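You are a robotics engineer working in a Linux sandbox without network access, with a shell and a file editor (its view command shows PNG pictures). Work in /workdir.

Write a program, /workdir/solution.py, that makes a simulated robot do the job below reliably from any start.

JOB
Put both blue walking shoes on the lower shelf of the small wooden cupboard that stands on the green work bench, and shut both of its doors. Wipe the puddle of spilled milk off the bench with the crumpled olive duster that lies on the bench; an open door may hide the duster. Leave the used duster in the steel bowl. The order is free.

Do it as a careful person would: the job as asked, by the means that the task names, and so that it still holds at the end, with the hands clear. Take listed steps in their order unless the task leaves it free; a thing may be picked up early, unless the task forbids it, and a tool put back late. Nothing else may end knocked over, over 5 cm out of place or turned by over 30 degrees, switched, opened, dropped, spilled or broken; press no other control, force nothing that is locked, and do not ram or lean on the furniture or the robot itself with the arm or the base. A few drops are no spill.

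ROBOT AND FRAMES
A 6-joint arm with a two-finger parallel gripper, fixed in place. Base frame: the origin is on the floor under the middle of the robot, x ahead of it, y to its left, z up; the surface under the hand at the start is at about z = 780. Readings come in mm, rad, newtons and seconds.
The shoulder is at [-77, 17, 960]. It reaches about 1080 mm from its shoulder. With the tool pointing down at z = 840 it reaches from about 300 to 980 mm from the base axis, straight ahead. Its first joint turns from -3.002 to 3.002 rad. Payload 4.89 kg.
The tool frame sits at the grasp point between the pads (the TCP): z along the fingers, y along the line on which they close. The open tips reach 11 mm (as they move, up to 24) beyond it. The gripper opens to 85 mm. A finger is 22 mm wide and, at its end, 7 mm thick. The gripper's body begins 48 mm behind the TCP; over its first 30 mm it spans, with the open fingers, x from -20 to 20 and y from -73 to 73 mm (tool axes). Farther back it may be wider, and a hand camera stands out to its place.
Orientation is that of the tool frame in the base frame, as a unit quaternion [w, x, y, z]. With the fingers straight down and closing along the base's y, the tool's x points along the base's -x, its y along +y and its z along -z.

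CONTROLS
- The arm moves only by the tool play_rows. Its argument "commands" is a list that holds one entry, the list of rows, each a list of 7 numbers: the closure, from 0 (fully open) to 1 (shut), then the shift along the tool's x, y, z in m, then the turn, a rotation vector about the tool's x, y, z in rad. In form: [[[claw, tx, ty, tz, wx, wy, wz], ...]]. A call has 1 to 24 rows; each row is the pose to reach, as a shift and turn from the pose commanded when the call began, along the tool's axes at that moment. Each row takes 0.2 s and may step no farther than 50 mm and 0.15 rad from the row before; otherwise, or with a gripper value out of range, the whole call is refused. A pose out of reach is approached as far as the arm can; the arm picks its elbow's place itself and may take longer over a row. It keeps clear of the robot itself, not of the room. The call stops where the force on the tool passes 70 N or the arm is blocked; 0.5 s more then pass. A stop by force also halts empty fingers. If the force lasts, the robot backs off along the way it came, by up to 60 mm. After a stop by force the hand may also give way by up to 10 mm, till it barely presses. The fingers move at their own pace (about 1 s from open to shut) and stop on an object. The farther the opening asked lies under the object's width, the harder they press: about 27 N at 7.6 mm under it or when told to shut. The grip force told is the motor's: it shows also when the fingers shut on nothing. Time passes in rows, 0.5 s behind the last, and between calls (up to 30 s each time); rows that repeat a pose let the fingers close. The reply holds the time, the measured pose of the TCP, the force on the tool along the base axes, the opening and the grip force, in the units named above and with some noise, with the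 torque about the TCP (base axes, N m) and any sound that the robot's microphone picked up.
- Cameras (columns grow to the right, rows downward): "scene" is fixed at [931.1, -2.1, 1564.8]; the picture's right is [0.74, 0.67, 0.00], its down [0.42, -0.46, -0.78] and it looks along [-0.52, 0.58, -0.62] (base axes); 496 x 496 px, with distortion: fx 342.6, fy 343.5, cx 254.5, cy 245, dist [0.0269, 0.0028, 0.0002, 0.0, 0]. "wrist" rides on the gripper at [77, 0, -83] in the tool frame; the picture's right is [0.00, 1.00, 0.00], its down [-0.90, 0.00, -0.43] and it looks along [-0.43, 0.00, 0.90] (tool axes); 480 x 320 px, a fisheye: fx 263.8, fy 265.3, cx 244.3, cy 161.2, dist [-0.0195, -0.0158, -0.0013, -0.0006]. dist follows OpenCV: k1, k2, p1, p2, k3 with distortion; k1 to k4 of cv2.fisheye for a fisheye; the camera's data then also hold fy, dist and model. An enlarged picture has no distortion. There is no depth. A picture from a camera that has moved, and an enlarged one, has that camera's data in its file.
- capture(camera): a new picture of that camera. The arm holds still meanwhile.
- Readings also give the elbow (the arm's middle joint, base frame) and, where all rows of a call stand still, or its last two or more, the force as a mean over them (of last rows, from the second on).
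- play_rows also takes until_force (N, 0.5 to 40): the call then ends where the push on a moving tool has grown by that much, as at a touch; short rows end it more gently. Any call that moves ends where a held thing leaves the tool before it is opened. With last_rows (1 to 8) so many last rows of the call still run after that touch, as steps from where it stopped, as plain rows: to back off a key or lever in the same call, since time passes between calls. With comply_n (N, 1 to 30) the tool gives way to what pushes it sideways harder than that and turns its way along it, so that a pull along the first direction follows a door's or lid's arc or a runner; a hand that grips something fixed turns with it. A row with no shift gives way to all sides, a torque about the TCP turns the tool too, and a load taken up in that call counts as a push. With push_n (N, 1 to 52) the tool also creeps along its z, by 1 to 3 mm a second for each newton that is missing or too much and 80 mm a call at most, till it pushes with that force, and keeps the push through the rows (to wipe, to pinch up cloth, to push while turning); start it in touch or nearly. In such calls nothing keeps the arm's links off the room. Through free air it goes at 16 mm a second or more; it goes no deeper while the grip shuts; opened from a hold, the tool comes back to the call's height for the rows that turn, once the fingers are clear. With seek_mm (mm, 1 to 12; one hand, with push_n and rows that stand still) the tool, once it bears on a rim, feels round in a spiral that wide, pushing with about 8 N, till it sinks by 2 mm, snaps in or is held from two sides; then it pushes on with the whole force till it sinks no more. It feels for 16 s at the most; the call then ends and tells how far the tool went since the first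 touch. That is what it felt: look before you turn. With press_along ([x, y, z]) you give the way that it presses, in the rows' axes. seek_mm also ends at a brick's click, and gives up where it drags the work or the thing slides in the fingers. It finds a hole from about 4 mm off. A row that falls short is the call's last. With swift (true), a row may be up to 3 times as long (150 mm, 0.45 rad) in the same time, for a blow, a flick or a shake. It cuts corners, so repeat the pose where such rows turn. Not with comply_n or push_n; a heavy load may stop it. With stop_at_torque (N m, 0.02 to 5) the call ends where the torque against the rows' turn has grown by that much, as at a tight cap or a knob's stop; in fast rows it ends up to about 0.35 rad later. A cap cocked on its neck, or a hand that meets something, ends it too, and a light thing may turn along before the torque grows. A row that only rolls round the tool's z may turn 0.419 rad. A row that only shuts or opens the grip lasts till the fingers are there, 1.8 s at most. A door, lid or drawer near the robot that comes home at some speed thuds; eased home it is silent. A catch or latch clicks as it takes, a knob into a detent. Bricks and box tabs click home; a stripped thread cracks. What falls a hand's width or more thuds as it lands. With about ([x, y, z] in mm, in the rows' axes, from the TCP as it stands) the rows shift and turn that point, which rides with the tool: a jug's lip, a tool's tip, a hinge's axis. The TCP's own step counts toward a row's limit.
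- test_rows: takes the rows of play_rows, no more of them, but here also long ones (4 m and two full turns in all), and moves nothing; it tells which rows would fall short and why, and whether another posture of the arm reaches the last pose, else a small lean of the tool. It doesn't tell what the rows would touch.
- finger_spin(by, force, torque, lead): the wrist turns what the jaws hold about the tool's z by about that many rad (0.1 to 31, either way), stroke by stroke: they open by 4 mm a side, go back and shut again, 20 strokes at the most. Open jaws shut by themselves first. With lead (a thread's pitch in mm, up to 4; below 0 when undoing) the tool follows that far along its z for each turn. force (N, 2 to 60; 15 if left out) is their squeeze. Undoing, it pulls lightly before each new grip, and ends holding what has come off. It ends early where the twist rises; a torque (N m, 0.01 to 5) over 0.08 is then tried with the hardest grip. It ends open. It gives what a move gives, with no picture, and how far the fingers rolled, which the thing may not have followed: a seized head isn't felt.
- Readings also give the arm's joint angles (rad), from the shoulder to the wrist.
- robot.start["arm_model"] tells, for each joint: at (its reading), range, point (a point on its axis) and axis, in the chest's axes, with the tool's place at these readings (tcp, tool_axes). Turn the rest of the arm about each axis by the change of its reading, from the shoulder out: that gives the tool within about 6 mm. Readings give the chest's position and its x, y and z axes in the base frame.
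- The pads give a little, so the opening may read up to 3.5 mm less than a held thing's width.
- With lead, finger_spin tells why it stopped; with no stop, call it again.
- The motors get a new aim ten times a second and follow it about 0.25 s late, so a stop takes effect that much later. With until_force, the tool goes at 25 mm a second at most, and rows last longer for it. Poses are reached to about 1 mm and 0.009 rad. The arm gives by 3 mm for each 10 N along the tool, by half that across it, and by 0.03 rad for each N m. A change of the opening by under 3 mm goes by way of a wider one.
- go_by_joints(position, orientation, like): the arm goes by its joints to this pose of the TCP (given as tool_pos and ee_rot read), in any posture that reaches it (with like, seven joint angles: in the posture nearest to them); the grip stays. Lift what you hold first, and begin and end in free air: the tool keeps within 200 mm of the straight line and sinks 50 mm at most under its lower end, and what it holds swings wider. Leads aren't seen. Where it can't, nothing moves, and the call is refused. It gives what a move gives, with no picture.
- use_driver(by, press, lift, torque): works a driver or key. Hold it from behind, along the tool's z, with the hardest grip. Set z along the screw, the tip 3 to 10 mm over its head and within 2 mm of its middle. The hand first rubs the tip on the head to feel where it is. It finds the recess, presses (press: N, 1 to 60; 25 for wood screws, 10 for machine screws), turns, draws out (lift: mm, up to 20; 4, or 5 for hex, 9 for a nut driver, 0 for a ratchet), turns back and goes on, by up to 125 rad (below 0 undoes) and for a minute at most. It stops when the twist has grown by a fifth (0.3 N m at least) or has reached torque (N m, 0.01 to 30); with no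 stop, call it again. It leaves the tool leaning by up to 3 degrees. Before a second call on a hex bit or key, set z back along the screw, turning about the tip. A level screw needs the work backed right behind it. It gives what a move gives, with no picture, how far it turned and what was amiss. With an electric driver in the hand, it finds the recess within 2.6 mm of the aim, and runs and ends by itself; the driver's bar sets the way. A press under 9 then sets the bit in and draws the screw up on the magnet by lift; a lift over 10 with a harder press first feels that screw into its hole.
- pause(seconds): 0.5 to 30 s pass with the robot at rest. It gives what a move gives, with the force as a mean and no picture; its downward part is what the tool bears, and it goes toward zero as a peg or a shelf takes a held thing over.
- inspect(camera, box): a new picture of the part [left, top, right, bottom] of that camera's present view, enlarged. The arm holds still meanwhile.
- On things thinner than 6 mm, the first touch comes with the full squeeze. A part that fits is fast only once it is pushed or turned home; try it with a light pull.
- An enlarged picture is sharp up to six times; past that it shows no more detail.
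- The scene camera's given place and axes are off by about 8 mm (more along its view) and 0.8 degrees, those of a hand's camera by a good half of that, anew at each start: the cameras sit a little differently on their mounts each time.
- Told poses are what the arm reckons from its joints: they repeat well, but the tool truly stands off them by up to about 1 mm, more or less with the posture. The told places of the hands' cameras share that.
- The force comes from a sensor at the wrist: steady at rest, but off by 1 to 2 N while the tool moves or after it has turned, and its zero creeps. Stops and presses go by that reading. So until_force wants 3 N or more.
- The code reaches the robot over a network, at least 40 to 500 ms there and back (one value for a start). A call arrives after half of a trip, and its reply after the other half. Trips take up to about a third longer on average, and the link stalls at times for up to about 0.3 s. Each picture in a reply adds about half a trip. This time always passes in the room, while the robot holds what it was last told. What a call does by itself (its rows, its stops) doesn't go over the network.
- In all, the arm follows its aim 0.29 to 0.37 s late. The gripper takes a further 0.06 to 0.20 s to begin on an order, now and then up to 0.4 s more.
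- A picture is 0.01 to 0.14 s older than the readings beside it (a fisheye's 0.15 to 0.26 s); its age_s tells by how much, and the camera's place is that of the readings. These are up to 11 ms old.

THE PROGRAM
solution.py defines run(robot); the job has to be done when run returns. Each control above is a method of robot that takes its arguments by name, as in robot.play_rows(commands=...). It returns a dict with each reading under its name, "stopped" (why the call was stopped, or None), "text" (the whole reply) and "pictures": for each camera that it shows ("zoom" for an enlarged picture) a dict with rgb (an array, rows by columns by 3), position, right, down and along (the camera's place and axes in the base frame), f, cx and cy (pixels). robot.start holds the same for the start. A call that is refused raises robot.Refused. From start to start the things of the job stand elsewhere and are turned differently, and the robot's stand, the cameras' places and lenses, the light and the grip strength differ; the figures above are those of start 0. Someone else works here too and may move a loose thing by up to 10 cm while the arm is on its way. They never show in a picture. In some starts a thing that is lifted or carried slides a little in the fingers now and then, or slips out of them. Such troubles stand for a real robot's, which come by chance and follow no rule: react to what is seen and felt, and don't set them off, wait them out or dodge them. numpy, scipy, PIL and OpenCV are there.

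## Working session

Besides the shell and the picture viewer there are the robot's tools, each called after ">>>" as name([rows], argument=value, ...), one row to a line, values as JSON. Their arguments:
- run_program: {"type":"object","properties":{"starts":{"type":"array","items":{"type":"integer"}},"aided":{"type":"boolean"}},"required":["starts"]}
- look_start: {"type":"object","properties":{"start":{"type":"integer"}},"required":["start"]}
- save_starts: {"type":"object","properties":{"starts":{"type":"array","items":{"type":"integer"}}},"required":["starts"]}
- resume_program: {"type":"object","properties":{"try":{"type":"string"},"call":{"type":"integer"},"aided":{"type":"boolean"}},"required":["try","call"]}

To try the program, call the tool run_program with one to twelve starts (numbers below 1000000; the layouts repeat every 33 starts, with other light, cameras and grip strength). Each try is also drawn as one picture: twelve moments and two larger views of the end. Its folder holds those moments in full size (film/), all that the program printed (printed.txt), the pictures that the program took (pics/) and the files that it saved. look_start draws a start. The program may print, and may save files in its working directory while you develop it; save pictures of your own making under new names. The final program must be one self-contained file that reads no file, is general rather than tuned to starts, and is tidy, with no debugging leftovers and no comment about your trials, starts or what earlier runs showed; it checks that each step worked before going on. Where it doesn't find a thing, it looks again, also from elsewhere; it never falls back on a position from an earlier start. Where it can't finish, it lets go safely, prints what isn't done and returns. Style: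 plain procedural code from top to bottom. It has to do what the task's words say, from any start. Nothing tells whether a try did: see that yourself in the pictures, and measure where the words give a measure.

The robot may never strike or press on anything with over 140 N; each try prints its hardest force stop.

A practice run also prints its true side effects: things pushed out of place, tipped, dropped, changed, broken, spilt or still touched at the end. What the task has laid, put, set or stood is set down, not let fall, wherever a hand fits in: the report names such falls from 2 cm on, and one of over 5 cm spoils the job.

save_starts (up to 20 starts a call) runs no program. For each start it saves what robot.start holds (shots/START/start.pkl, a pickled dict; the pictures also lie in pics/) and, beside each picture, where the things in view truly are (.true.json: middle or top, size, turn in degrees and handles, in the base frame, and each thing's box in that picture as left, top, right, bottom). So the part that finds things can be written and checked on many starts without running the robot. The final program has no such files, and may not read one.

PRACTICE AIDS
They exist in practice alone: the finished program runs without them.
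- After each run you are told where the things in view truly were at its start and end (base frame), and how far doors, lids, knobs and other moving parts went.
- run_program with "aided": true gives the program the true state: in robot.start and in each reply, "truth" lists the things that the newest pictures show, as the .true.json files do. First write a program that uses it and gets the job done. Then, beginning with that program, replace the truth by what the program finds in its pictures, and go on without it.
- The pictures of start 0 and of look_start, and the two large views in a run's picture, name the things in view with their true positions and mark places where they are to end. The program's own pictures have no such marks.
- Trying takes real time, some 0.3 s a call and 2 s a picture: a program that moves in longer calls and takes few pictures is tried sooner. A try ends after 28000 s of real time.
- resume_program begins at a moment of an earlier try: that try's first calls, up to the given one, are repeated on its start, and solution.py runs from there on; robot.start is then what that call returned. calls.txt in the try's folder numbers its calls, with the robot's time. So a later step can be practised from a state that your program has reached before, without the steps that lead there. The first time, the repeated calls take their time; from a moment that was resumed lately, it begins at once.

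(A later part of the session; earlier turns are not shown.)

```bash
cd /workdir; for d in $(ls -d runs/* | tail -4); do echo "== $d"; ls $d | tr '\n' ' '; echo; cat $d/log.txt | sed 's/np.float64//g; s/array//g; s/  */ /g'; done
```

```text
== runs/011_start0
calls.txt film film.png log.txt pics printed.txt solution.py 
[20|26] survey [529.4 973.5 0. ] 0.06 {-1: (95.36715328464659), 1: (80.28184007118557)} [ 0.5 -1.5 -2.4] [ 0.5 -0.4 0.1] -550.0 [([ -78.2, -384.5, 82.6])] [-502.5 -447.5] [-414.7 -170. ] 11
[71|75] shoes [ -77.7 -385. 83.1] [ 164.2 -516.8 0.5]
[71|76] move [ -77.7 -385. 83.1] (-38, 0, 44, 28, 0, 85) [-160. 29. 90.] 2
[77|82] hover [ -77.7 -385. 83.1] [ -79. -380.6 83.2] 0.92
[84|88] ! [ -85.7 -431.7 852.2 83.5 28. ] w 85.8 [-1.1, -0.2, 1.8] stopped in row 9: TOUCH 
[136|136] shoes [ 3.4 -406. 70.7] [ 164.9 -516.6 0.7]
[136|137] move [ 3.4 -406. 70.7] (-38, 0, 42, 20, 0, 85) [-160. 5. 90.] 2
[141|141] hover [ 3.4 -406. 70.7] [ 4. -401. 71.2] 0.91
[171|178] carried True [-159.6 4.7 90. ] 67.5
[173|182] ! [-159.2 -33.5 839.5 90. 20.7] w 67.5 [0.1, -0.1, 0.5] stopped in row 10: TOUCH 
[225|258] shoes [-157.9 -1.8 90.5] [ 164.5 -516.7 0.5]
[290|356] shoes [-146.6 173. 81.1] [ 164.6 -516.9 0.7]
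[290|357] move [ 164.6 -516.9 0.7] (-38, 0, 44, 28, 0, 85) [-84.8 1.3 76. ] 2
[296|366] hover [ 164.6 -516.9 0.7] [ 168. -513.3 2.2] 0.89
[331|416] carried True [-84.9 1.6 76.4] 68.2
[334|421] ! [-93.9 -35.3 842.1 76.3 28.5] w 68.2 [-0.3, 1.5, -0.9] stopped in row 14: TOUCH 
[346|437] shoes [-86.8 -7.3 74.8] [-146.6 172.4 81.6]
[356|450] ! [-109.5 -93.1 852.8 74.5 58.3] w 31.8 [1.0, -0.5, -0.4] stopped in row 11: TOUCH 
[358|452] ! [-121.7 -137.5 851.4 74.8 58.5] w 30.1 [0.6, -0.6, 0.5] stopped in row 4: the held thing left the tool 
[438|547] doors {-1: (95.0), 1: (80.0)}
[438|548] door -1 95.0 [[ 40. 80. 55. 1100. 248.]] 18.04
[464|585] ! [ -25.4 -34.5 1113.3 80.1 54.9] w 0.0 [-1.1, -1.6, 0.2] stopped in row 5: TOUCH click
[464|585] tip [ -22.3 -16.8 1100.7]
[468|593] doors {-1: (2.0), 1: (80.0)}
[468|593] door 1 80.0 [[ 80. 80. 68. 1100. 248.]] 9.12
[490|623] ! [ 18.2 -34.8 1107.5 80.3 67.7] w 0.0 [-2.4, -5.1, -1.3] stopped in row 22: TOUCH click
[490|623] tip [ 21.6 -14.7 1099.2]
[495|631] doors {-1: (0.0), 1: (0.0)}
== runs/011_start10
calls.txt film film.png log.txt pics printed.txt solution.py 
[22|28] survey [711.3 596.1 0. ] -45.18 {-1: (95.36999592299564), 1: (80.3565118549851)} [-1.4 1.5 -3.4] [ 0.6 -0.4 0. ] -550.0 [([ 178.8, -274.7, 277.7]), ([ -88.9, -184.8, 262.9])] [-502.5 -427.5] [-416.9 -167.6] 15
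[33|39] shoes [ -90.6 -187.7 262.8] [ 174.9 -275.9 277.8]
[33|47] move [ -90.6 -187.7 262.8] (-60, 0, 36, 0, 1, 85) [-100. -240. -240.] 4
[50|61] hover [ -90.6 -187.7 262.8] [ -88.2 -187.9 264. ] 0.87
[76|92] carried True [ -99.6 -240.4 -239.8] 64.0
[79|96] ! [ -69.5 -292.5 816.5 -59.7 -0.2] w 64.0 [-0.5, -1.2, -0.8] stopped in row 14: TOUCH 
[91|110] shoes [ -97.4 -243.2 119.4] [ 175.2 -274.6 277.9]
[91|111] move [ -97.4 -243.2 119.4] (-38, 0, 44, 28, 0, 85) [-85. 77. 90.] 3
[102|120] hover [ -97.4 -243.2 119.4] [ -95.4 -239.1 119.6] 0.93
[109|124] ! [ -68.7 -285.1 853.2 119.5 28.2] w 85.1 [-1.5, 0.5, 1.5] stopped in row 10: TOUCH 
[120|135] shoes [ -30.4 -192.2 116.9] [ 177.9 -273. 277.8]
[120|136] move [ -30.4 -192.2 116.9] (-38, 0, 44, 28, 0, 85) [-85. 77. 90.] 3
[126|141] hover [ -30.4 -192.2 116.9] [ -32.8 -191. 117.4] 0.92
[150|168] carried True [-83.4 77.9 89.6] 67.3
[152|172] ! [-83.9 39.9 844.1 89.7 28.3] w 67.3 [-0.1, 0.9, -0.5] stopped in row 9: TOUCH 
[164|188] shoes [-80. 78.7 89.5] [ 179. -274.4 277.9]
[187|221] shoes [-74.9 171.3 88. ] [ 179.2 -274.7 277.6]
[187|223] move [ 179.2 -274.7 277.6] (-52, -26, 58, 0, 0, 30) [ 100. -200. 60.] 3
[200|239] hover [ 179.2 -274.7 277.6] [ 177.6 -276.3 278.4] 0.87
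[217|266] carried True [ 99.7 -199.6 60.1] 7.3
[220|272] ! [ 96.5 -257.7 839. 60. 0.2] w 7.3 [-0.1, 0.2, -1.1] stopped in row 14: TOUCH 
[234|291] shoes [-75.8 171.4 89. ] [ 89. -201.3 69.3]
[234|292] move [ 89. -201.3 69.3] (-38, 0, 44, 28, 0, 85) [35.2 76.1 83. ] 2
[241|301] hover [ 89. -201.3 69.3] [ 91.9 -200.2 69.4] 0.93
[264|339] carried True [36.3 75.8 82.9] 67.7
[266|344] ! [ 31.7 38.8 843. 82.7 28.5] w 67.7 [-0.3, -0.2, -1.1] stopped in row 9: TOUCH 
[273|356] shoes [-75.3 172.1 88.6] [38.2 79.5 82.6]
[284|372] ! [ 30.8 25.5 850.8 82.6 45. ] w 30.0 [-0.1, 0.3, -0.4] stopped in row 14: TOUCH 
[290|382] shoes [-74.2 172.6 86.7] [ 59.5 163.3 77.5]
[296|390] doors {-1: (95.0), 1: (83.0)}
[296|390] door -1 95.0 [[ 50. 90. 55. 1100. 248.]] 14.46
[321|424] ! [ -22.1 -35.1 1113. 89.8 54.3] w 0.0 [-2.6, -3.2, 1.6] stopped in row 4: TOUCH click
[321|424] tip [ -22. -17.2 1100.2]
[326|431] doors {-1: (0.0), 1: (82.0)}
[326|431] door 1 82.0 [[ 120. 90. 55. 1100. 248.]] 15.53
[347|462] ! [ 22. -35.1 1112.6 90.3 55.1] w 0.0 [-1.3, -0.4, 0.5] stopped in row 22: TOUCH click
[347|462] tip [ 21.9 -17.1 1100. ]
[353|470] doors {-1: (1.0), 1: (0.0)}
== runs/011_start12
calls.txt film film.png log.txt pics printed.txt solution.py 
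[20|25] survey [1058.7 175.8 0. ] -45.14 {-1: (94.07855123228993), 1: (80.25403819289598)} [0.2 1. 6.9] [ 0.4 -0.3 -0.2] -545.0 [([ -19. , -341.1, 3.3]), ([-124. , -154.8, 57.5])] [-617.5 -442.5] [-407.7 -168.2] 12
[35|38] shoes [-124.5 -152.8 56.9] [ -16.7 -339.3 2. ]
[35|41] move [-124.5 -152.8 56.9] (-38, 0, 44, 28, 0, 85) [-130. 89. 90.] 3
[48|50] hover [-124.5 -152.8 56.9] [-122.8 -151. 58.1] 0.9
[70|75] carried True [-130.6 88.6 90.1] 67.5
[72|79] ! [-130.1 51.5 842.5 90.1 27.8] w 67.5 [0.5, 0.0, -1.2] stopped in row 9: TOUCH 
[85|92] shoes [-129.7 89. 89.6] [ -16.5 -341. 2. ]
[96|100] ! [-130.1 12.8 849.7 89.7 45. ] w 29.7 [0.2, -0.2, 0.3] stopped in row 11: TOUCH 
[108|111] shoes [-140.8 158.7 91.4] [ -16.6 -341.5 2.1]
[108|112] move [ -16.6 -341.5 2.1] (-38, 0, 44, 28, 0, 85) [-39.8 52.1 83. ] 2
[117|119] hover [ -16.6 -341.5 2.1] [ -13.4 -340.4 2. ] 0.92
[142|139] carried True [-40.9 52.2 83.4] 67.5
[145|141] ! [-45.4 14.1 842.4 83.3 28.4] w 67.5 [0.3, 0.0, 0.1] stopped in row 9: TOUCH 
[152|149] shoes [-139.9 159.2 91.8] [-43.5 53.9 83.4]
[161|159] ! [-55.6 -47.4 850.5 83.4 44.9] w 30.4 [0.2, -0.1, -0.3] stopped in row 9: TOUCH 
[167|168] shoes [-139.1 159. 91.3] [-38.9 94.5 83.1]
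[184|189] shoes [-29. 170.9 81.5] [-139.9 159.4 90.9]
[189|198] doors {-1: (94.0), 1: (80.0)}
[189|198] door -1 94.0 [[ 40. 90. 55. 1100. 248.]] 18.4
[214|240] ! [ -22.2 -33.3 1113.4 90.1 54.6] w 0.0 [-2.0, -0.6, 0.5] stopped in row 5: TOUCH click
[214|240] tip [ -22.2 -15.4 1100.6]
[219|249] doors {-1: (2.0), 1: (80.0)}
[219|249] door 1 80.0 [[ 80. 90. 68. 1100. 248.]] 9.12
[240|281] ! [ 21.7 -33.4 1108. 89.9 68.1] w 0.0 [-1.6, -0.7, 0.6] stopped in row 22: TOUCH click
[240|281] tip [ 21.7 -13. 1099.8]
[244|291] doors {-1: (0.0), 1: (1.0)}
== runs/011_start15
calls.txt film film.png log.txt pics printed.txt solution.py 
[20|26] survey [ 723.5 -179.3 0. ] -89.99 {-1: (94.90649870012199), 1: (80.19580664076327)} [0.3 1.8 2.2] [ 0.1 -0.5 -0.2] -550.0 [([-124.9, -195.3, 240.8]), ([ -61.1, -497.5, 183. ])] [-502.5 -402.5] [-411.2 -164. ] 14
[32|37] shoes [-125.5 -194. 241. ] [ -62.9 -494.4 182.5]
[32|44] move [ -62.9 -494.4 182.5] (-38, 0, 42, 20, 1, 85) [ -20. -400. -210.] 2
[41|52] hover [ -62.9 -494.4 182.5] [ -63.3 -491.5 181.5] 0.89
[54|66] carried True [ -20. -399.7 -210. ] 67.2
[58|70] ! [ 14.3 -419.1 823.2 -29.9 -20.4] w 67.2 [0.2, -0.3, -0.7] stopped in row 14: TOUCH 
[71|85] shoes [-124.6 -192.6 240.9] [ -21.4 -400.6 150.7]
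[71|87] move [ -21.4 -400.6 150.7] (-38, 0, 44, 28, 0, 85) [-145. 77. 90.] 6
[82|96] hover [ -21.4 -400.6 150.7] [ -23.4 -400.8 150.6] 0.9
[116|127] carried True [-145.6 77.3 90.2] 66.8
[118|128] ! [-145.5 39.1 852.5 90.3 27.9] w 66.8 [0.2, -0.1, -1.5] stopped in row 6: TOUCH 
[130|139] shoes [-146.9 76.1 91.1] [-123.8 -194.9 241.1]
[130|141] move [-146.9 76.1 91.1] (-38, 0, 44, 28, 0, 85) [-145. 77. 90.] 2
[136|146] hover [-146.9 76.1 91.1] [-148.1 79.5 91.1] 0.92
[147|158] carried True [-144.9 76.7 90. ] 68.4
[150|162] ! [-144.9 39.2 842.8 90. 28.1] w 68.4 [0.1, -0.4, -0.7] stopped in row 9: TOUCH 
[162|179] shoes [-146.1 74. 90.1] [-123.9 -195. 241. ]
[162|180] move [-146.1 74. 90.1] (-38, 0, 44, 28, 0, 85) [-145. 77. 90.] 2
[168|188] hover [-146.1 74. 90.1] [-147.4 77.6 90.1] 0.93
[179|204] carried True [-144.9 76.6 90. ] 68.0
[181|209] ! [-144.9 39.5 844.6 90. 27.7] w 68.0 [-0.1, 0.0, -1.8] stopped in row 8: TOUCH 
[193|227] shoes [-146. 73.9 89.7] [-123.7 -195.3 241. ]
[193|228] move [-146. 73.9 89.7] (-38, 0, 44, 28, 0, 85) [-145. 77. 90.] 2
[199|237] hover [-146. 73.9 89.7] [-147.2 78.1 89.5] 0.93
[210|253] carried True [-145.2 77. 90. ] 68.4
[213|257] ! [-144.8 38.9 843.3 90. 27.8] w 68.4 [-0.1, 0.0, -1.0] stopped in row 8: TOUCH 
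[225|275] shoes [-145.9 72.9 89.8] [-124. -195.1 241.1]
[225|276] move [-145.9 72.9 89.8] (-38, 0, 44, 28, 0, 85) [-145. 77. 90.] 2
[231|285] hover [-145.9 72.9 89.8] [-146.6 76.7 89.6] 0.92
[242|300] carried True [-144.6 77.1 90.1] 68.4
[245|304] ! [-145.1 39.1 843.2 90.1 28.1] w 68.4 [0.5, -0.3, -0.9] stopped in row 9: TOUCH 
[256|325] shoes [-146.8 73.8 90.5] [-124.2 -195.2 240.8]
[256|326] move [-146.8 73.8 90.5] (-38, 0, 44, 28, 0, 85) [-145. 77. 90.] 2
[263|335] hover [-146.8 73.8 90.5] [-147.3 77. 90.1] 0.92
[273|351] carried True [-145.1 77.2 90.1] 68.4
[276|356] ! [-144.9 39.1 842.3 90. 28.2] w 68.4 [-0.2, -0.5, 0.1] stopped in row 9: TOUCH 
[287|375] shoes [-146.2 73.6 90.2] [-123.7 -194.7 241. ]
[287|376] move [-146.2 73.6 90.2] (-38, 0, 44, 28, 0, 85) [-145. 77. 90.] 2
[293|385] hover [-146.2 73.6 90.2] [-147.5 77.3 90.1] 0.93
[304|399] carried True [-145.1 76.8 90.2] 68.0
[307|402] ! [-144.5 39.1 843.4 90.2 28.2] w 68.0 [-0.4, 0.2, -1.1] stopped in row 8: TOUCH 
[319|418] shoes [-145.7 74.4 89.9] [-123.8 -195.4 240.9]
[319|419] move [-145.7 74.4 89.9] (-38, 0, 44, 28, 0, 85) [-145. 77. 90.] 2
[325|428] hover [-145.7 74.4 89.9] [-146.5 77.8 89.6] 0.93
[337|442] carried True [-145.2 77. 90.1] 68.0
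[339|446] ! [-145.5 38.6 842.7 90.2 28.2] w 68.0 [0.4, 0.1, 0.8] stopped in row 9: TOUCH 
[351|461] shoes [-147.2 73.9 89.9] [-124. -195.1 241.1]
[351|462] move [-147.2 73.9 89.9] (-38, 0, 44, 28, 0, 85) [-145. 77. 90.] 2
[357|469] hover [-147.2 73.9 89.9] [-147.8 77.5 89.8] 0.92
[368|480] carried True [-145.3 77.8 89.9] 68.0
[370|483] ! [-144.9 39.9 843.5 89.9 28.1] w 68.0 [-0.1, -0.1, -1.1] stopped in row 8: TOUCH 
[382|498] shoes [-146.5 76. 90.4] [-123.9 -195.2 241. ]
[382|499] move [-146.5 76. 90.4] (-38, 0, 44, 28, 0, 85) [-145. 77. 90.] 2
[389|506] hover [-146.5 76. 90.4] [-147.1 78.9 90.2] 0.93
[400|517] carried True [-145.6 77. 90. ] 68.0
[402|520] ! [-145.2 39.6 842.9 89.9 28.2] w 68.0 [-0.3, 0.3, -0.8] stopped in row 9: TOUCH 
[414|536] shoes [-146.9 73.7 90. ] [-123.6 -195.1 241.1]
[414|537] move [-146.9 73.7 90. ] (-38, 0, 44, 28, 0, 85) [-145. 77. 90.] 2
[420|546] hover [-146.9 73.7 90. ] [-147.5 77.5 89.8] 0.93
[431|558] carried True [-144.5 76.4 90. ] 68.0
[434|562] ! [-144.5 39.3 842.9 90. 28.2] w 68.0 [-0.1, -0.3, -0.6] stopped in row 9: TOUCH 
[446|577] shoes [-145.6 74.4 90. ] [-123.6 -195.2 241.1]
[446|578] move [-145.6 74.4 90. ] (-38, 0, 44, 28, 0, 85) [-145. 77. 90.] 2
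[452|585] hover [-145.6 74.4 90. ] [-146.8 77.9 90. ] 0.93
[463|598] carried True [-145.4 77.4 90.1] 68.0
[465|601] ! [-144.8 39. 844.2 90.2 28.1] w 68.0 [0.6, 0.2, -1.8] stopped in row 8: TOUCH 
[477|616] shoes [-146.4 74. 90.5] [-124.1 -194.8 241. ]
[477|617] move [-146.4 74. 90.5] (-38, 0, 44, 28, 0, 85) [-145. 77. 90.] 2
[483|626] hover [-146.4 74. 90.5] [-147.3 78.1 90.6] 0.93
[494|640] carried True [-146.2 77.5 90.3] 64.8
[495|642] ! [-146. 39.5 864.4 90.2 28.1] w 64.8 [1.0, -0.1, 0.8] stopped in row 2: TOUCH 
[507|656] shoes [-147.4 65.9 90.6] [-124.2 -195.3 240.9]
[507|657] move [-147.4 65.9 90.6] (-38, 0, 44, 28, 0, 85) [-145. 77. 90.] 2
[513|664] hover [-147.4 65.9 90.6] [-147.9 67.9 90.4] 0.91
[525|679] carried True [-144.7 77.1 90. ] 67.6
[527|683] ! [-145.3 39.5 844.2 90. 28.1] w 67.6 [0.2, -0.5, -1.3] stopped in row 8: TOUCH 
[539|701] shoes [-146.5 75.7 90.2] [-123.7 -194.9 240.9]
[539|702] move [-146.5 75.7 90.2] (-38, 0, 44, 28, 0, 85) [-145. 77. 90.] 2
[545|710] hover [-146.5 75.7 90.2] [-147.5 79.5 90. ] 0.93
[557|726] carried True [-145. 76.9 89.8] 68.0
[559|730] ! [-145.3 39.6 843.6 89.9 27.9] w 68.0 [-0.7, 0.0, -0.5] stopped in row 8: TOUCH 
[570|747] doors {-1: (95.0), 1: (80.0)}
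[570|748] door -1 95.0 [[ 40. 90. 55. 1100. 248.]] 14.23
[597|796] ! [ -22. -34.3 1112.4 89.7 55. ] w 0.0 [-1.4, 0.3, -0.1] stopped in row 4: TOUCH click
[597|796] tip [ -21.9 -16.2 1099.8]
[603|807] doors {-1: (1.0), 1: (80.0)}
[603|808] door 1 80.0 [[ 120. 90. 55. 1100. 248.]] 15.25
[627|852] ! [ 22.1 -34.2 1113.5 90. 54.8] w 0.0 [-1.6, 1.3, 1.2] stopped in row 22: TOUCH click
[627|852] tip [ 22. -16.2 1100.8]
[633|862] doors {-1: (0.0), 1: (0.0)}
```

```bash
cd /workdir && cat tmp/tile.py && cd runs/011_start0 && ls pics | grep png | tr '\n' ' ' && grep -n capture calls.txt | tr '\n' ';' | sed 's/ s capture//g' && sed -n 40,62p calls.txt | tr '\n' ';'
```

```text
import sys,cv2,numpy as np,os
out=sys.argv[1]; nc=int(sys.argv[2]); fs=sys.argv[3:]
ims=[cv2.imread(f) for f in fs]
H=max(i.shape[0] for i in ims);W=max(i.shape[1] for i in ims)
nr=-(-len(ims)//nc); M=np.zeros((H*nr,W*nc,3),np.uint8)
for k,(i,f) in enumerate(zip(ims,fs)):
    i=i.copy();cv2.putText(i,os.path.basename(f)[:-4],(4,16),0,0.5,(0,0,255),1)
    M[k//nc*H:k//nc*H+i.shape[0],k%nc*W:k%nc*W+i.shape[1]]=i
cv2.imwrite(out,M)
000_scene.png 000_wrist.png 005_wrist.png 009_wrist.png 012_wrist.png 016_wrist.png 020_wrist.png 024_wrist.png 027_wrist.png 031_wrist.png 037_wrist.png 040_wrist.png 044_wrist.png 048_wrist.png 052_wrist.png 063_wrist.png 067_wrist.png 070_wrist.png 074_wrist.png 078_wrist.png 083_wrist.png 087_wrist.png 090_wrist.png 094_wrist.png 097_wrist.png 114_wrist.png 117_wrist.png 121_wrist.png 124_wrist.png 128_wrist.png 131_wrist.png 135_wrist.png 138_wrist.png 142_wrist.png 151_wrist.png 156_wrist.png 159_wrist.png 162_wrist.png 166_wrist.png 170_wrist.png 174_wrist.png 177_wrist.png 180_wrist.png 196_wrist.png 199_wrist.png 208_wrist.png 211_wrist.png 216_wrist.png 219_wrist.png 222_wrist.png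 227_wrist.png 230_wrist.png 234_wrist.png 237_wrist.png 242_wrist.png 247_wrist.png 258_wrist.png 267_wrist.png 4:4 7.5;7:7 12.2;10:10 15.9;13:13 20.2;16:16 29.4;19:19 34.2;22:22 38.8;25:25 44.2;29:29 57.0;32:32 60.1;35:35 66.4;38:38 71.4;41:41 77.0;50:50 93.9;53:53 97.9;56:56 102.1;59:59 106.7;62:62 112.3;66:66 120.9;69:69 124.8;72:72 131.0;75:75 135.8;78:78 141.4;91:91 182.3;94:94 188.0;97:97 192.0;100:100 196.6;103:103 201.9;106:106 209.1;109:109 213.5;112:112 219.9;115:115 224.7;123:123 247.6;127:127 256.4;130:130 260.4;133:133 264.9;136:136 270.4;140:140 279.2;143:143 285.4;146:146 290.2;149:149 296.2;163:163 342.5;166:166 346.2;174:174 363.3;177:177 366.8;181:181 376.8;184:184 381.6;187:187 386.8;191:191 395.2;194:194 399.8;198:198 409.4;201:201 414.2;205:205 424.9;210:210 438.1;219:219 468.5;227:227 495.2;40 76.9 s pause;41 77.0 s capture;42 78.2 s play_rows;43 79.4 s play_rows;44 83.7 s play_rows;45 84.7 s play_rows;46 86.7 s play_rows;47 87.7 s play_rows;48 92.7 s play_rows;49 93.8 s pause;50 93.9 s capture;51 96.7 s play_rows;52 97.8 s pause;53 97.9 s capture;54 100.9 s play_rows;55 102.0 s pause;56 102.1 s capture;57 105.5 s play_rows;58 106.6 s pause;59 106.7 s capture;60 111.1 s play_rows;61 112.2 s pause;62 112.3 s capture;
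```

```bash
cd /workdir && ls && ls parts tmp runs && wc -l parts/* && cat parts/p1.py
```

```text
parts
pics
runs
shots
solution.py
start0
tmp
parts:
p1.py
p2a.py
p2b.py
p3.py
p4.py
p9.py

runs:
002_start1
004_start3
005_start3
006_start3
007_start3
008_start3
009_start3
010_start3
011_start0
011_start10
011_start12
011_start15

tmp:
a.png
all.txt
b.png
base.py
build.sh
cam.py
carve.py
col.py
col2.py
debug.py
fix3.npy
load.py
m0.png
m18.png
m27.png
m9.png
mont.py
ov.py
pa.txt
pb.txt
plantest.py
stand.py
t1.py
t2.py
t3.py
t4.py
tile.py
truth.py
  423 parts/p1.py
  209 parts/p2a.py
  171 parts/p2b.py
  209 parts/p3.py
  245 parts/p4.py
   15 parts/p9.py
 1272 total
"""Shelve both blue shoes, shut the cupboard, wipe up the milk, leave the duster in the bowl.

Lengths are in mm and angles in degrees, joint angles in rad. Once the cupboard is found,
all is reckoned in its frame: the origin on the floor midway between the hinges, x to the
right, y into the cupboard.

A hand pose is (x, y, z, heading, tilt): the fingers lean from straight down by the tilt
toward the heading, and they close level, across the heading.
A shoe is (x, y, heading): its middle, and the way that its toe points.
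A solid is (x, y, heading, half length, half width, rounding, bottom, top).
"""
from collections import namedtuple
from itertools import combinations, product

import cv2
import numpy as np
from scipy import ndimage
from scipy.optimize import least_squares
from scipy.sparse.csgraph import dijkstra
from scipy.spatial import ConvexHull
from scipy.spatial.transform import Rotation
from scipy.special import expit

UP = np.array([0.0, 0.0, 1.0])
BENCH = 780.0                       # height of the bench
SHELF, SHELF_FRONT = 798.0, 11.0    # height and front edge of the lower shelf
CUPBOARD_TOP = 1240.0
HINGE, DOOR_WIDTH, DOOR_HALF = 270.0, 268.0, 9.0
LEFT, RIGHT = -1, 1
BOWL_RADIUS, BOWL_RIM = 85.0, 846.0
SHOE_HALF = 125.0
OPEN = 85.0
HAND_CAMERA, CAMERA_LEAN = np.array([77.0, 0.0, -84.0]), 25.5
CARRY = 40.0                        # a carried shoe's sole over the bench
STOWED = 32.0                       # least y of any part of a shelved shoe

state = {}


# ---------------------------------------------------------------- geometry

def toward(heading):
    """Level unit vectors for headings."""
    angle = np.radians(heading)
    return np.stack([np.cos(angle), np.sin(angle), np.zeros_like(angle)], -1)


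def turned(heading):
    """The matrix of a turn about the vertical."""
    return np.column_stack([toward(heading), toward(heading + 90.0), UP])


def wrapped(angle):
    return (angle + 180.0) % 360.0 - 180.0


def grid(*values):
    """Every combination of the values, one in each row."""
    return np.array(list(product(*values)), float)


def hand_axes(poses):
    """The tool's x, y and z axes, as columns, for hand poses."""
    ahead, tilt = toward(poses[..., 3]), np.radians(poses[..., 4:5])
    x = -ahead * np.cos(tilt) - UP * np.sin(tilt)
    z = ahead * np.sin(tilt) - UP * np.cos(tilt)
    return np.stack([x, np.cross(z, x), z], -1)


def shifted(poses, by):
    """Hand poses moved without a turn."""
    moved = np.array(poses, float)
    moved[..., :3] += by
    return moved


def block(x0, x1, y0, y1, bottom, top):
    return [(x0 + x1) / 2, (y0 + y1) / 2, 0, (x1 - x0) / 2, (y1 - y0) / 2, 0, bottom, top]


def post(x, y, radius, bottom, top):
    return [x, y, 0, 0, 0, radius, bottom, top]


def door_point(side, angle, along, out):
    """The place so far along a door from its hinge, and so far out of its middle plane."""
    cos, sin = np.cos(np.radians(angle)), np.sin(np.radians(angle))
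    return np.stack([side * (HINGE - along * cos + out * sin), -along * sin - out * cos], -1)


def door_solids(side, angle):
    """A door's leaf and its handle."""
    leaf, handle = door_point(side, angle, DOOR_WIDTH / 2, 0), door_point(side, angle, 220, 25)
    return [[*leaf, side * angle, DOOR_WIDTH / 2, DOOR_HALF, 0, BENCH + 4, CUPBOARD_TOP - 20],
            [*handle, side * angle, 8, 22, 0, 905, 1055]]


def carcass_solids():
    """The cupboard's sides, its back, its laden upper shelf and its top."""
    return [block(-280, -262, SHELF_FRONT, 390, BENCH, CUPBOARD_TOP),
            block(262, 280, SHELF_FRONT, 390, BENCH, CUPBOARD_TOP),
            block(-280, 280, 375, 390, BENCH, CUPBOARD_TOP),
            block(-280, 280, 38, 390, 1012, CUPBOARD_TOP),
            block(-280, 280, -DOOR_HALF, 390, CUPBOARD_TOP - 18, CUPBOARD_TOP)]


def cupboard_solids():
    doors = [solid for side, angle in state["doors"].items() for solid in door_solids(side, angle)]
    return carcass_solids() + doors


def shoe_floor(shoe):
    """The height of a shoe's sole, which rises as the shoe gets onto the shelf."""
    return np.interp(shoe[1], [SHELF_FRONT - 110, SHELF_FRONT], [BENCH, SHELF])


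def shoe_solids(shoe):
    """A standing shoe's rear and front."""
    floor = shoe_floor(shoe)
    rear, front = shoe[:2] - 45 * toward(shoe[2])[:2], shoe[:2] + 58 * toward(shoe[2])[:2]
    return [[*rear, shoe[2], 45, 0, 35, floor, floor + 78],
            [*front, shoe[2], 24, 0, 44, floor, floor + 64]]


def room_solids(shoes=None, doors=True):
    """What the arm has to keep off: its own stand, the furniture, the bowl and the shoes."""
    solids = [block(-1500, 1500, state["bench_front"], 450, 0, BENCH)]
    for x, y, heading, *shape in ([10, -44, 0, 145, 180, 0, 0, 797], post(60, 0, 66, 797, 1030),
                                  post(-92, -158, 30, 797, 1500),
                                  [-50, -160, 15, 45, 125, 0, 1480, 1580]):
        solids.append([*from_base([x, y, 0])[:2], heading - state["yaw"], *shape])
    if not state["surveyed"]:
        return solids + [block(-420, 420, -350, 450, BENCH, CUPBOARD_TOP + 30)]
    solids += cupboard_solids() if doors else carcass_solids()
    solids += [block(-280, 280, SHELF_FRONT, 390, BENCH, SHELF),
               block(-1500, -280, 0, 450, BENCH, 1080), block(280, 1500, 0, 450, BENCH, 1080),
               block(-280, 280, 30, 390, CUPBOARD_TOP, CUPBOARD_TOP + 40)]
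    if state["bowl"] is not None:
        solids.append(post(*state["bowl"], BOWL_RADIUS + 3, BENCH, BOWL_RIM))
    for shoe in state["shoes"] if shoes is None else shoes:
        solids += shoe_solids(shoe)
    return solids


def distance_to(points, solids):
    """How far points lie from the nearest of the solids; negative inside."""
    x, y, heading, length, width, rounding, bottom, top = np.array(solids, np.float32).T
    points = np.asarray(points, np.float32)
    dx, dy, z = points[..., 0:1] - x, points[..., 1:2] - y, points[..., 2:3]
    cos, sin = np.cos(np.radians(heading)), np.sin(np.radians(heading))

    def beyond(a, b):
        outside = np.sqrt(np.maximum(a, 0) ** 2 + np.maximum(b, 0) ** 2)
        return outside + np.minimum(np.maximum(a, b), 0)

    flat = beyond(abs(dx * cos + dy * sin) - length, abs(dy * cos - dx * sin) - width) - rounding
    return beyond(flat, np.maximum(bottom - z, z - top)).min(-1)


def ray_lengths(origin, rays, solids):
    """How far rays go till they meet one of the (unrounded) solids; infinite if never."""
    nearest = np.full(rays.shape[:-1], np.inf, np.float32)
    for x, y, heading, length, width, _, bottom, top in solids:
        axes = turned(heading)
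        start = ((origin - [x, y, (bottom + top) / 2]) @ axes).astype(np.float32)
        way = (rays @ axes + 1e-9).astype(np.float32)
        enter, leave = 0.0, np.inf
        for k, half in enumerate((length, width, (top - bottom) / 2)):
            one, two = (-half - start[..., k]) / way[..., k], (half - start[..., k]) / way[..., k]
            enter = np.maximum(enter, np.minimum(one, two))
            leave = np.minimum(leave, np.maximum(one, two))
        nearest = np.where(enter < leave, np.minimum(nearest, enter), nearest)
    return nearest


def from_base(point):
    return (np.asarray(point, float) - state["origin"]) @ turned(state["yaw"])


# ---------------------------------------------------------------- the arm's shape and reach

def measure_arm(start):
    """The links' lengths and the joints' ranges, from the robot's model of itself."""
    model = start["arm_model"]
    point, left = np.array(model["point"]), np.array(model["axis"][1])

    def span(i, j):
        step = point[j] - point[i]
        return np.linalg.norm(step - left * (step @ left))

    return {"foot": point[0] + start["chest position"], "upper": span(1, 3), "fore": span(3, 4),
            "side": (point[5] - point[0]) @ left,
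            "link": (point[6] - point[5]) @ -np.array(model["axis"][5]),
            "hand": (np.array(model["tcp"]) - point[5]) @ np.array(model["axis"][6]),
            "range": np.delete(np.array(model["range"]), 2, 0)}


def posture(poses):
    """For hand poses: the joint angles, the joints' places, and the reach to spare."""
    arm, axes = state["arm"], hand_axes(poses)
    foot, upper, fore = from_base(arm["foot"]), arm["upper"], arm["fore"]
    x, z = axes[..., 0], axes[..., 2]
    wrist = poses[:, :3] - arm["hand"] * z
    out = wrist - foot
    swing = np.degrees(np.arctan2(out[:, 1], out[:, 0])
                       - np.arcsin(np.minimum(arm["side"] / np.hypot(out[:, 0], out[:, 1]), 1)))
    ahead, left = toward(swing), toward(swing + 90)
    bend = np.arccos((z * left).sum(1).clip(-0.9999, 0.9999))
    link = np.cross(z, left) / np.sin(bend)[:, None]
    knuckle = wrist - arm["link"] * link
    forearm_end = knuckle - arm["side"] * left
    far, high = ((forearm_end - foot) * ahead).sum(1), forearm_end[:, 2] - foot[2]
    stretch = np.hypot(far, high)
    fold = np.arccos(((stretch ** 2 - upper ** 2 - fore ** 2) / (2 * upper * fore)).clip(-1, 1))
    lift = np.arctan2(far, high) - np.arctan2(fore * np.sin(fold), upper + fore * np.cos(fold))
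    pitch = lift + fold - np.arctan2(-link[:, 2], (link * ahead).sum(1))
    roll = np.arctan2(-(x * np.cross(z, link)).sum(1), -(x * link).sum(1))
    elbow = foot + upper * (np.sin(lift)[:, None] * ahead + np.cos(lift)[:, None] * UP)
    angles = np.column_stack([np.radians(wrapped(swing + state["yaw"])), lift, fold, pitch, bend,
                              roll])
    places = {"shoulder": foot + arm["side"] * left, "upper_end": elbow + arm["side"] * left,
              "elbow": elbow, "forearm_end": forearm_end, "knuckle": knuckle, "wrist": wrist}
    return angles, places, upper + fore - stretch


def hand_balls(opening):
    """Balls (x, y, z, radius in the tool frame) that fill the hand; the fingertips come first."""
    half, tip = opening / 2, 24 - 13 * (opening / OPEN) ** 3
    balls = [[x, side * (half + 2), tip - back, 7]
             for x in (-5, 5) for side in (-1, 1) for back in (7, 20)]
    for side in (-1, 1):
        balls += [[0, side * (half + 4), tip - 42, 16], [0, side * (0.5 * half + 33), -62, 20]]
    balls += [[0, 0, -72, 26], [0, 0, -105, 41], [0, 0, -145, 41], [0, 0, -190, 42],
              [0, 0, -270, 42], [82, 0, -93, 24], [55, 0, -98, 12], [-46, 0, -85, 28]]
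    return np.array(balls, float)


def clearance(poses, solids, opening=OPEN, load=None, tips=True):
    """The least room that arm, hand and load have at each pose; joint limits count as walls."""
    poses = np.atleast_2d(poses)
    angles, at, spare = posture(poses)
    balls = hand_balls(opening)[0 if tips else 8:]
    hand_count = len(balls)
    if load is not None:
        balls = np.vstack([balls, load])
    centres = poses[:, None, :3] + balls[:, :3] @ hand_axes(poses).transpose(0, 2, 1)
    links = [("wrist", "knuckle", (0, 0.5, 1, 1.35), 44), ("knuckle", "forearm_end", (0.5, 1.2), 44),
             ("forearm_end", "elbow", (0, 0.15, 0.3, 0.45, 0.6, 0.75), 46),
             ("elbow", "upper_end", (0, 0.5, 1), 66), ("upper_end", "shoulder", (0.25, 0.5), 56)]
    on_links = [at[a] + part * (at[b] - at[a]) for a, b, parts, _ in links for part in parts]
    centres = np.concatenate([centres, np.stack(on_links, 1)], 1)
    radii = np.r_[balls[:, 3], [radius for _, _, parts, radius in links for _ in parts]]
    room = (distance_to(centres, solids) - radii).min(1)

    near_tool = slice(0, len(balls) + 4)
    for a, b, radius, part in (("shoulder", "upper_end", 62, near_tool),
                               ("elbow", "forearm_end", 46, slice(0, hand_count))):
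        along, to = (at[b] - at[a])[:, None], centres[:, part] - at[a][:, None]
        share = ((to * along).sum(2) / (along * along).sum(2)).clip(0, 1)
        apart = np.linalg.norm(to - share[..., None] * along, axis=2)
        room = np.minimum(room, (apart - radii[part] - radius).min(1))
    if load is not None:
        middle = centres[:, hand_count:len(balls), 1].mean(1)
        room = np.minimum(room, middle - state["bench_front"] - 25)

    low, high = state["arm"]["range"].T.copy()
    low[2], low[4], high[4] = -1, 0.35, 2.6
    in_range = np.minimum(angles - low, high - angles).min(1)
    return np.minimum(room, np.minimum(200 * in_range, 4 * spare))


# ---------------------------------------------------------------- routes

def apart(a, b):
    """How far two hand poses lie apart, a degree counting as 3 mm."""
    return np.linalg.norm((np.asarray(a) - b) * [1, 1, 1, 3, 3], axis=-1)


def between(a, b, step=12.0):
    """Poses on the straight way from a to b, with both ends."""
    return np.linspace(a, b, int(apart(a, b) / step) + 2)


def unwound(poses):
    """The same poses with the headings counted as the last joint has to turn for them."""
    poses = np.array(poses, float)
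    angles = posture(np.atleast_2d(poses))[0]
    natural = np.degrees(angles[:, 0] - angles[:, 5]) - state["yaw"]
    natural = natural.reshape(poses.shape[:-1])
    poses[..., 3] = natural + wrapped(poses[..., 3] - natural)
    return poses


def find_route(start, goal, room_at, stops, margin):
    """The shortest chain of straight moves by way of some of the stops, or None.

    The margin shrinks near an end that has less room itself."""
    ends = unwound([start, goal])
    end_room = room_at(ends)

    def has_room(poses):
        wanted = np.minimum(margin, (end_room - 2 + 0.15 * apart(poses[:, None], ends)).min(1))
        return room_at(poses) >= wanted

    if has_room(between(*ends)).all():
        return ends
    stops = unwound(stops)
    nodes = np.vstack([ends, stops[has_room(stops)][:160]])
    length = apart(nodes[:, None], nodes) + 15
    linked = length <= np.sort(length, 1)[:, min(18, len(nodes) - 1), None]
    linked[:2] = True
    length[~(linked | linked.T)] = 0
    checked = set()
    for _ in range(500):
        before = dijkstra(length, indices=1, return_predecessors=True)[1]
        if before[0] < 0:
            return None
        chain = [0]
        while chain[-1] != 1:
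            chain.append(before[chain[-1]])
        for i, j in zip(chain, chain[1:]):
            if (i, j) not in checked and not has_room(between(nodes[i], nodes[j])).all():
                length[i, j] = length[j, i] = 0
                break
            checked.add((i, j))
        else:
            return nodes[chain]
    return None


def free_route(start, goal, solids, opening, load=None):
    """A route through the air, well over whatever lies on the bench."""
    ends, random = unwound([start, goal]), state["random"]
    stops = [shifted(end, rise * UP - back * toward(90.0)) for end in ends
             for rise, back in product((0, 50, 120, 220, 400), (0, 80, 200)) if rise or back]
    low, high = ends.min(0) - [250, 250, 0, 35, 20], ends.max(0) + [250, 150, 0, 35, 15]
    low[2], high[2] = BENCH + 150, CUPBOARD_TOP + 150
    stops = np.vstack([stops, random.uniform(low, high, (500, 5))])
    for margin in (22, 10):
        route = find_route(start, goal, lambda poses: clearance(poses, solids, opening, load),
                           stops, margin)
        if route is not None:
            return route
    return None


# ---------------------------------------------------------------- moving

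def keep(reading):
    state["reading"] = reading
    return reading


def tool_now():
    """The tool's place and axes as last read."""
    w, x, y, z = state["reading"]["ee_rot"]
    axes = Rotation.from_quat([x, y, z, w]).as_matrix()
    return from_base(state["reading"]["tool_pos"]), turned(state["yaw"]).T @ axes


def hand_now():
    place, axes = tool_now()
    heading = np.degrees(np.arctan2(-axes[0, 1], axes[1, 1]))
    tilt = np.degrees(np.arctan2(axes[:, 2] @ toward(heading), -axes[2, 2]))
    return unwound([*place, heading, tilt])


def width_now():
    return state["reading"]["width"]


def play(poses, **options):
    """Run through poses, one for each row. Tells whether all rows ran to their end."""
    closure = 1 - state["opening"] / OPEN
    for first in range(0, len(poses), 24):
        part = np.array(poses[first:first + 24])
        place, axes = tool_now()
        shifts = (part[:, :3] - place) @ axes / 1000
        turns = Rotation.from_matrix(axes.T @ hand_axes(part)).as_rotvec()
        rows = np.column_stack([np.full(len(part), closure), shifts, turns])
        if keep(state["robot"].play_rows(commands=[rows.tolist()], **options))["stopped"]:
            return False
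    return True


def follow(route, step=42.0, **options):
    """Move from here through the poses of a route. Tells whether the hand got to its end."""
    poses, last = [], hand_now()
    for pose in np.atleast_2d(route).astype(float):
        pose[3] = unwound(pose)[3]
        if apart(last, pose) > 4:
            poses += [*between(last, pose, min(step, 22.0) if apart(last, pose) < 60 else step)[1:]]
            poses += [pose]
        else:
            poses += [] if poses else [pose]
        last = pose
    return play(fine_turns(poses), **options) and apart(hand_now(), last) < 12


def fine_turns(poses):
    """The same way, with more rows wherever one row would turn the tool too far."""
    rows, last = [], hand_now()
    for pose in poses:
        count = int(np.hypot(*(pose - last)[3:]) / 7.5) + 1
        rows += [*np.linspace(last, pose, count + 1)[1:]]
        last = pose
    return rows


def set_opening(opening):
    state["opening"] = opening
    play([hand_now()])


def travel(goal, load=None):
    """Go to a pose by a clear route. Tells whether the hand got there."""
    for _ in range(2):
        route = free_route(hand_now(), goal, room_solids(), width_now(), load)
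        if route is None:
            return False
        if follow(route[1:]):
            return True
    return False
```

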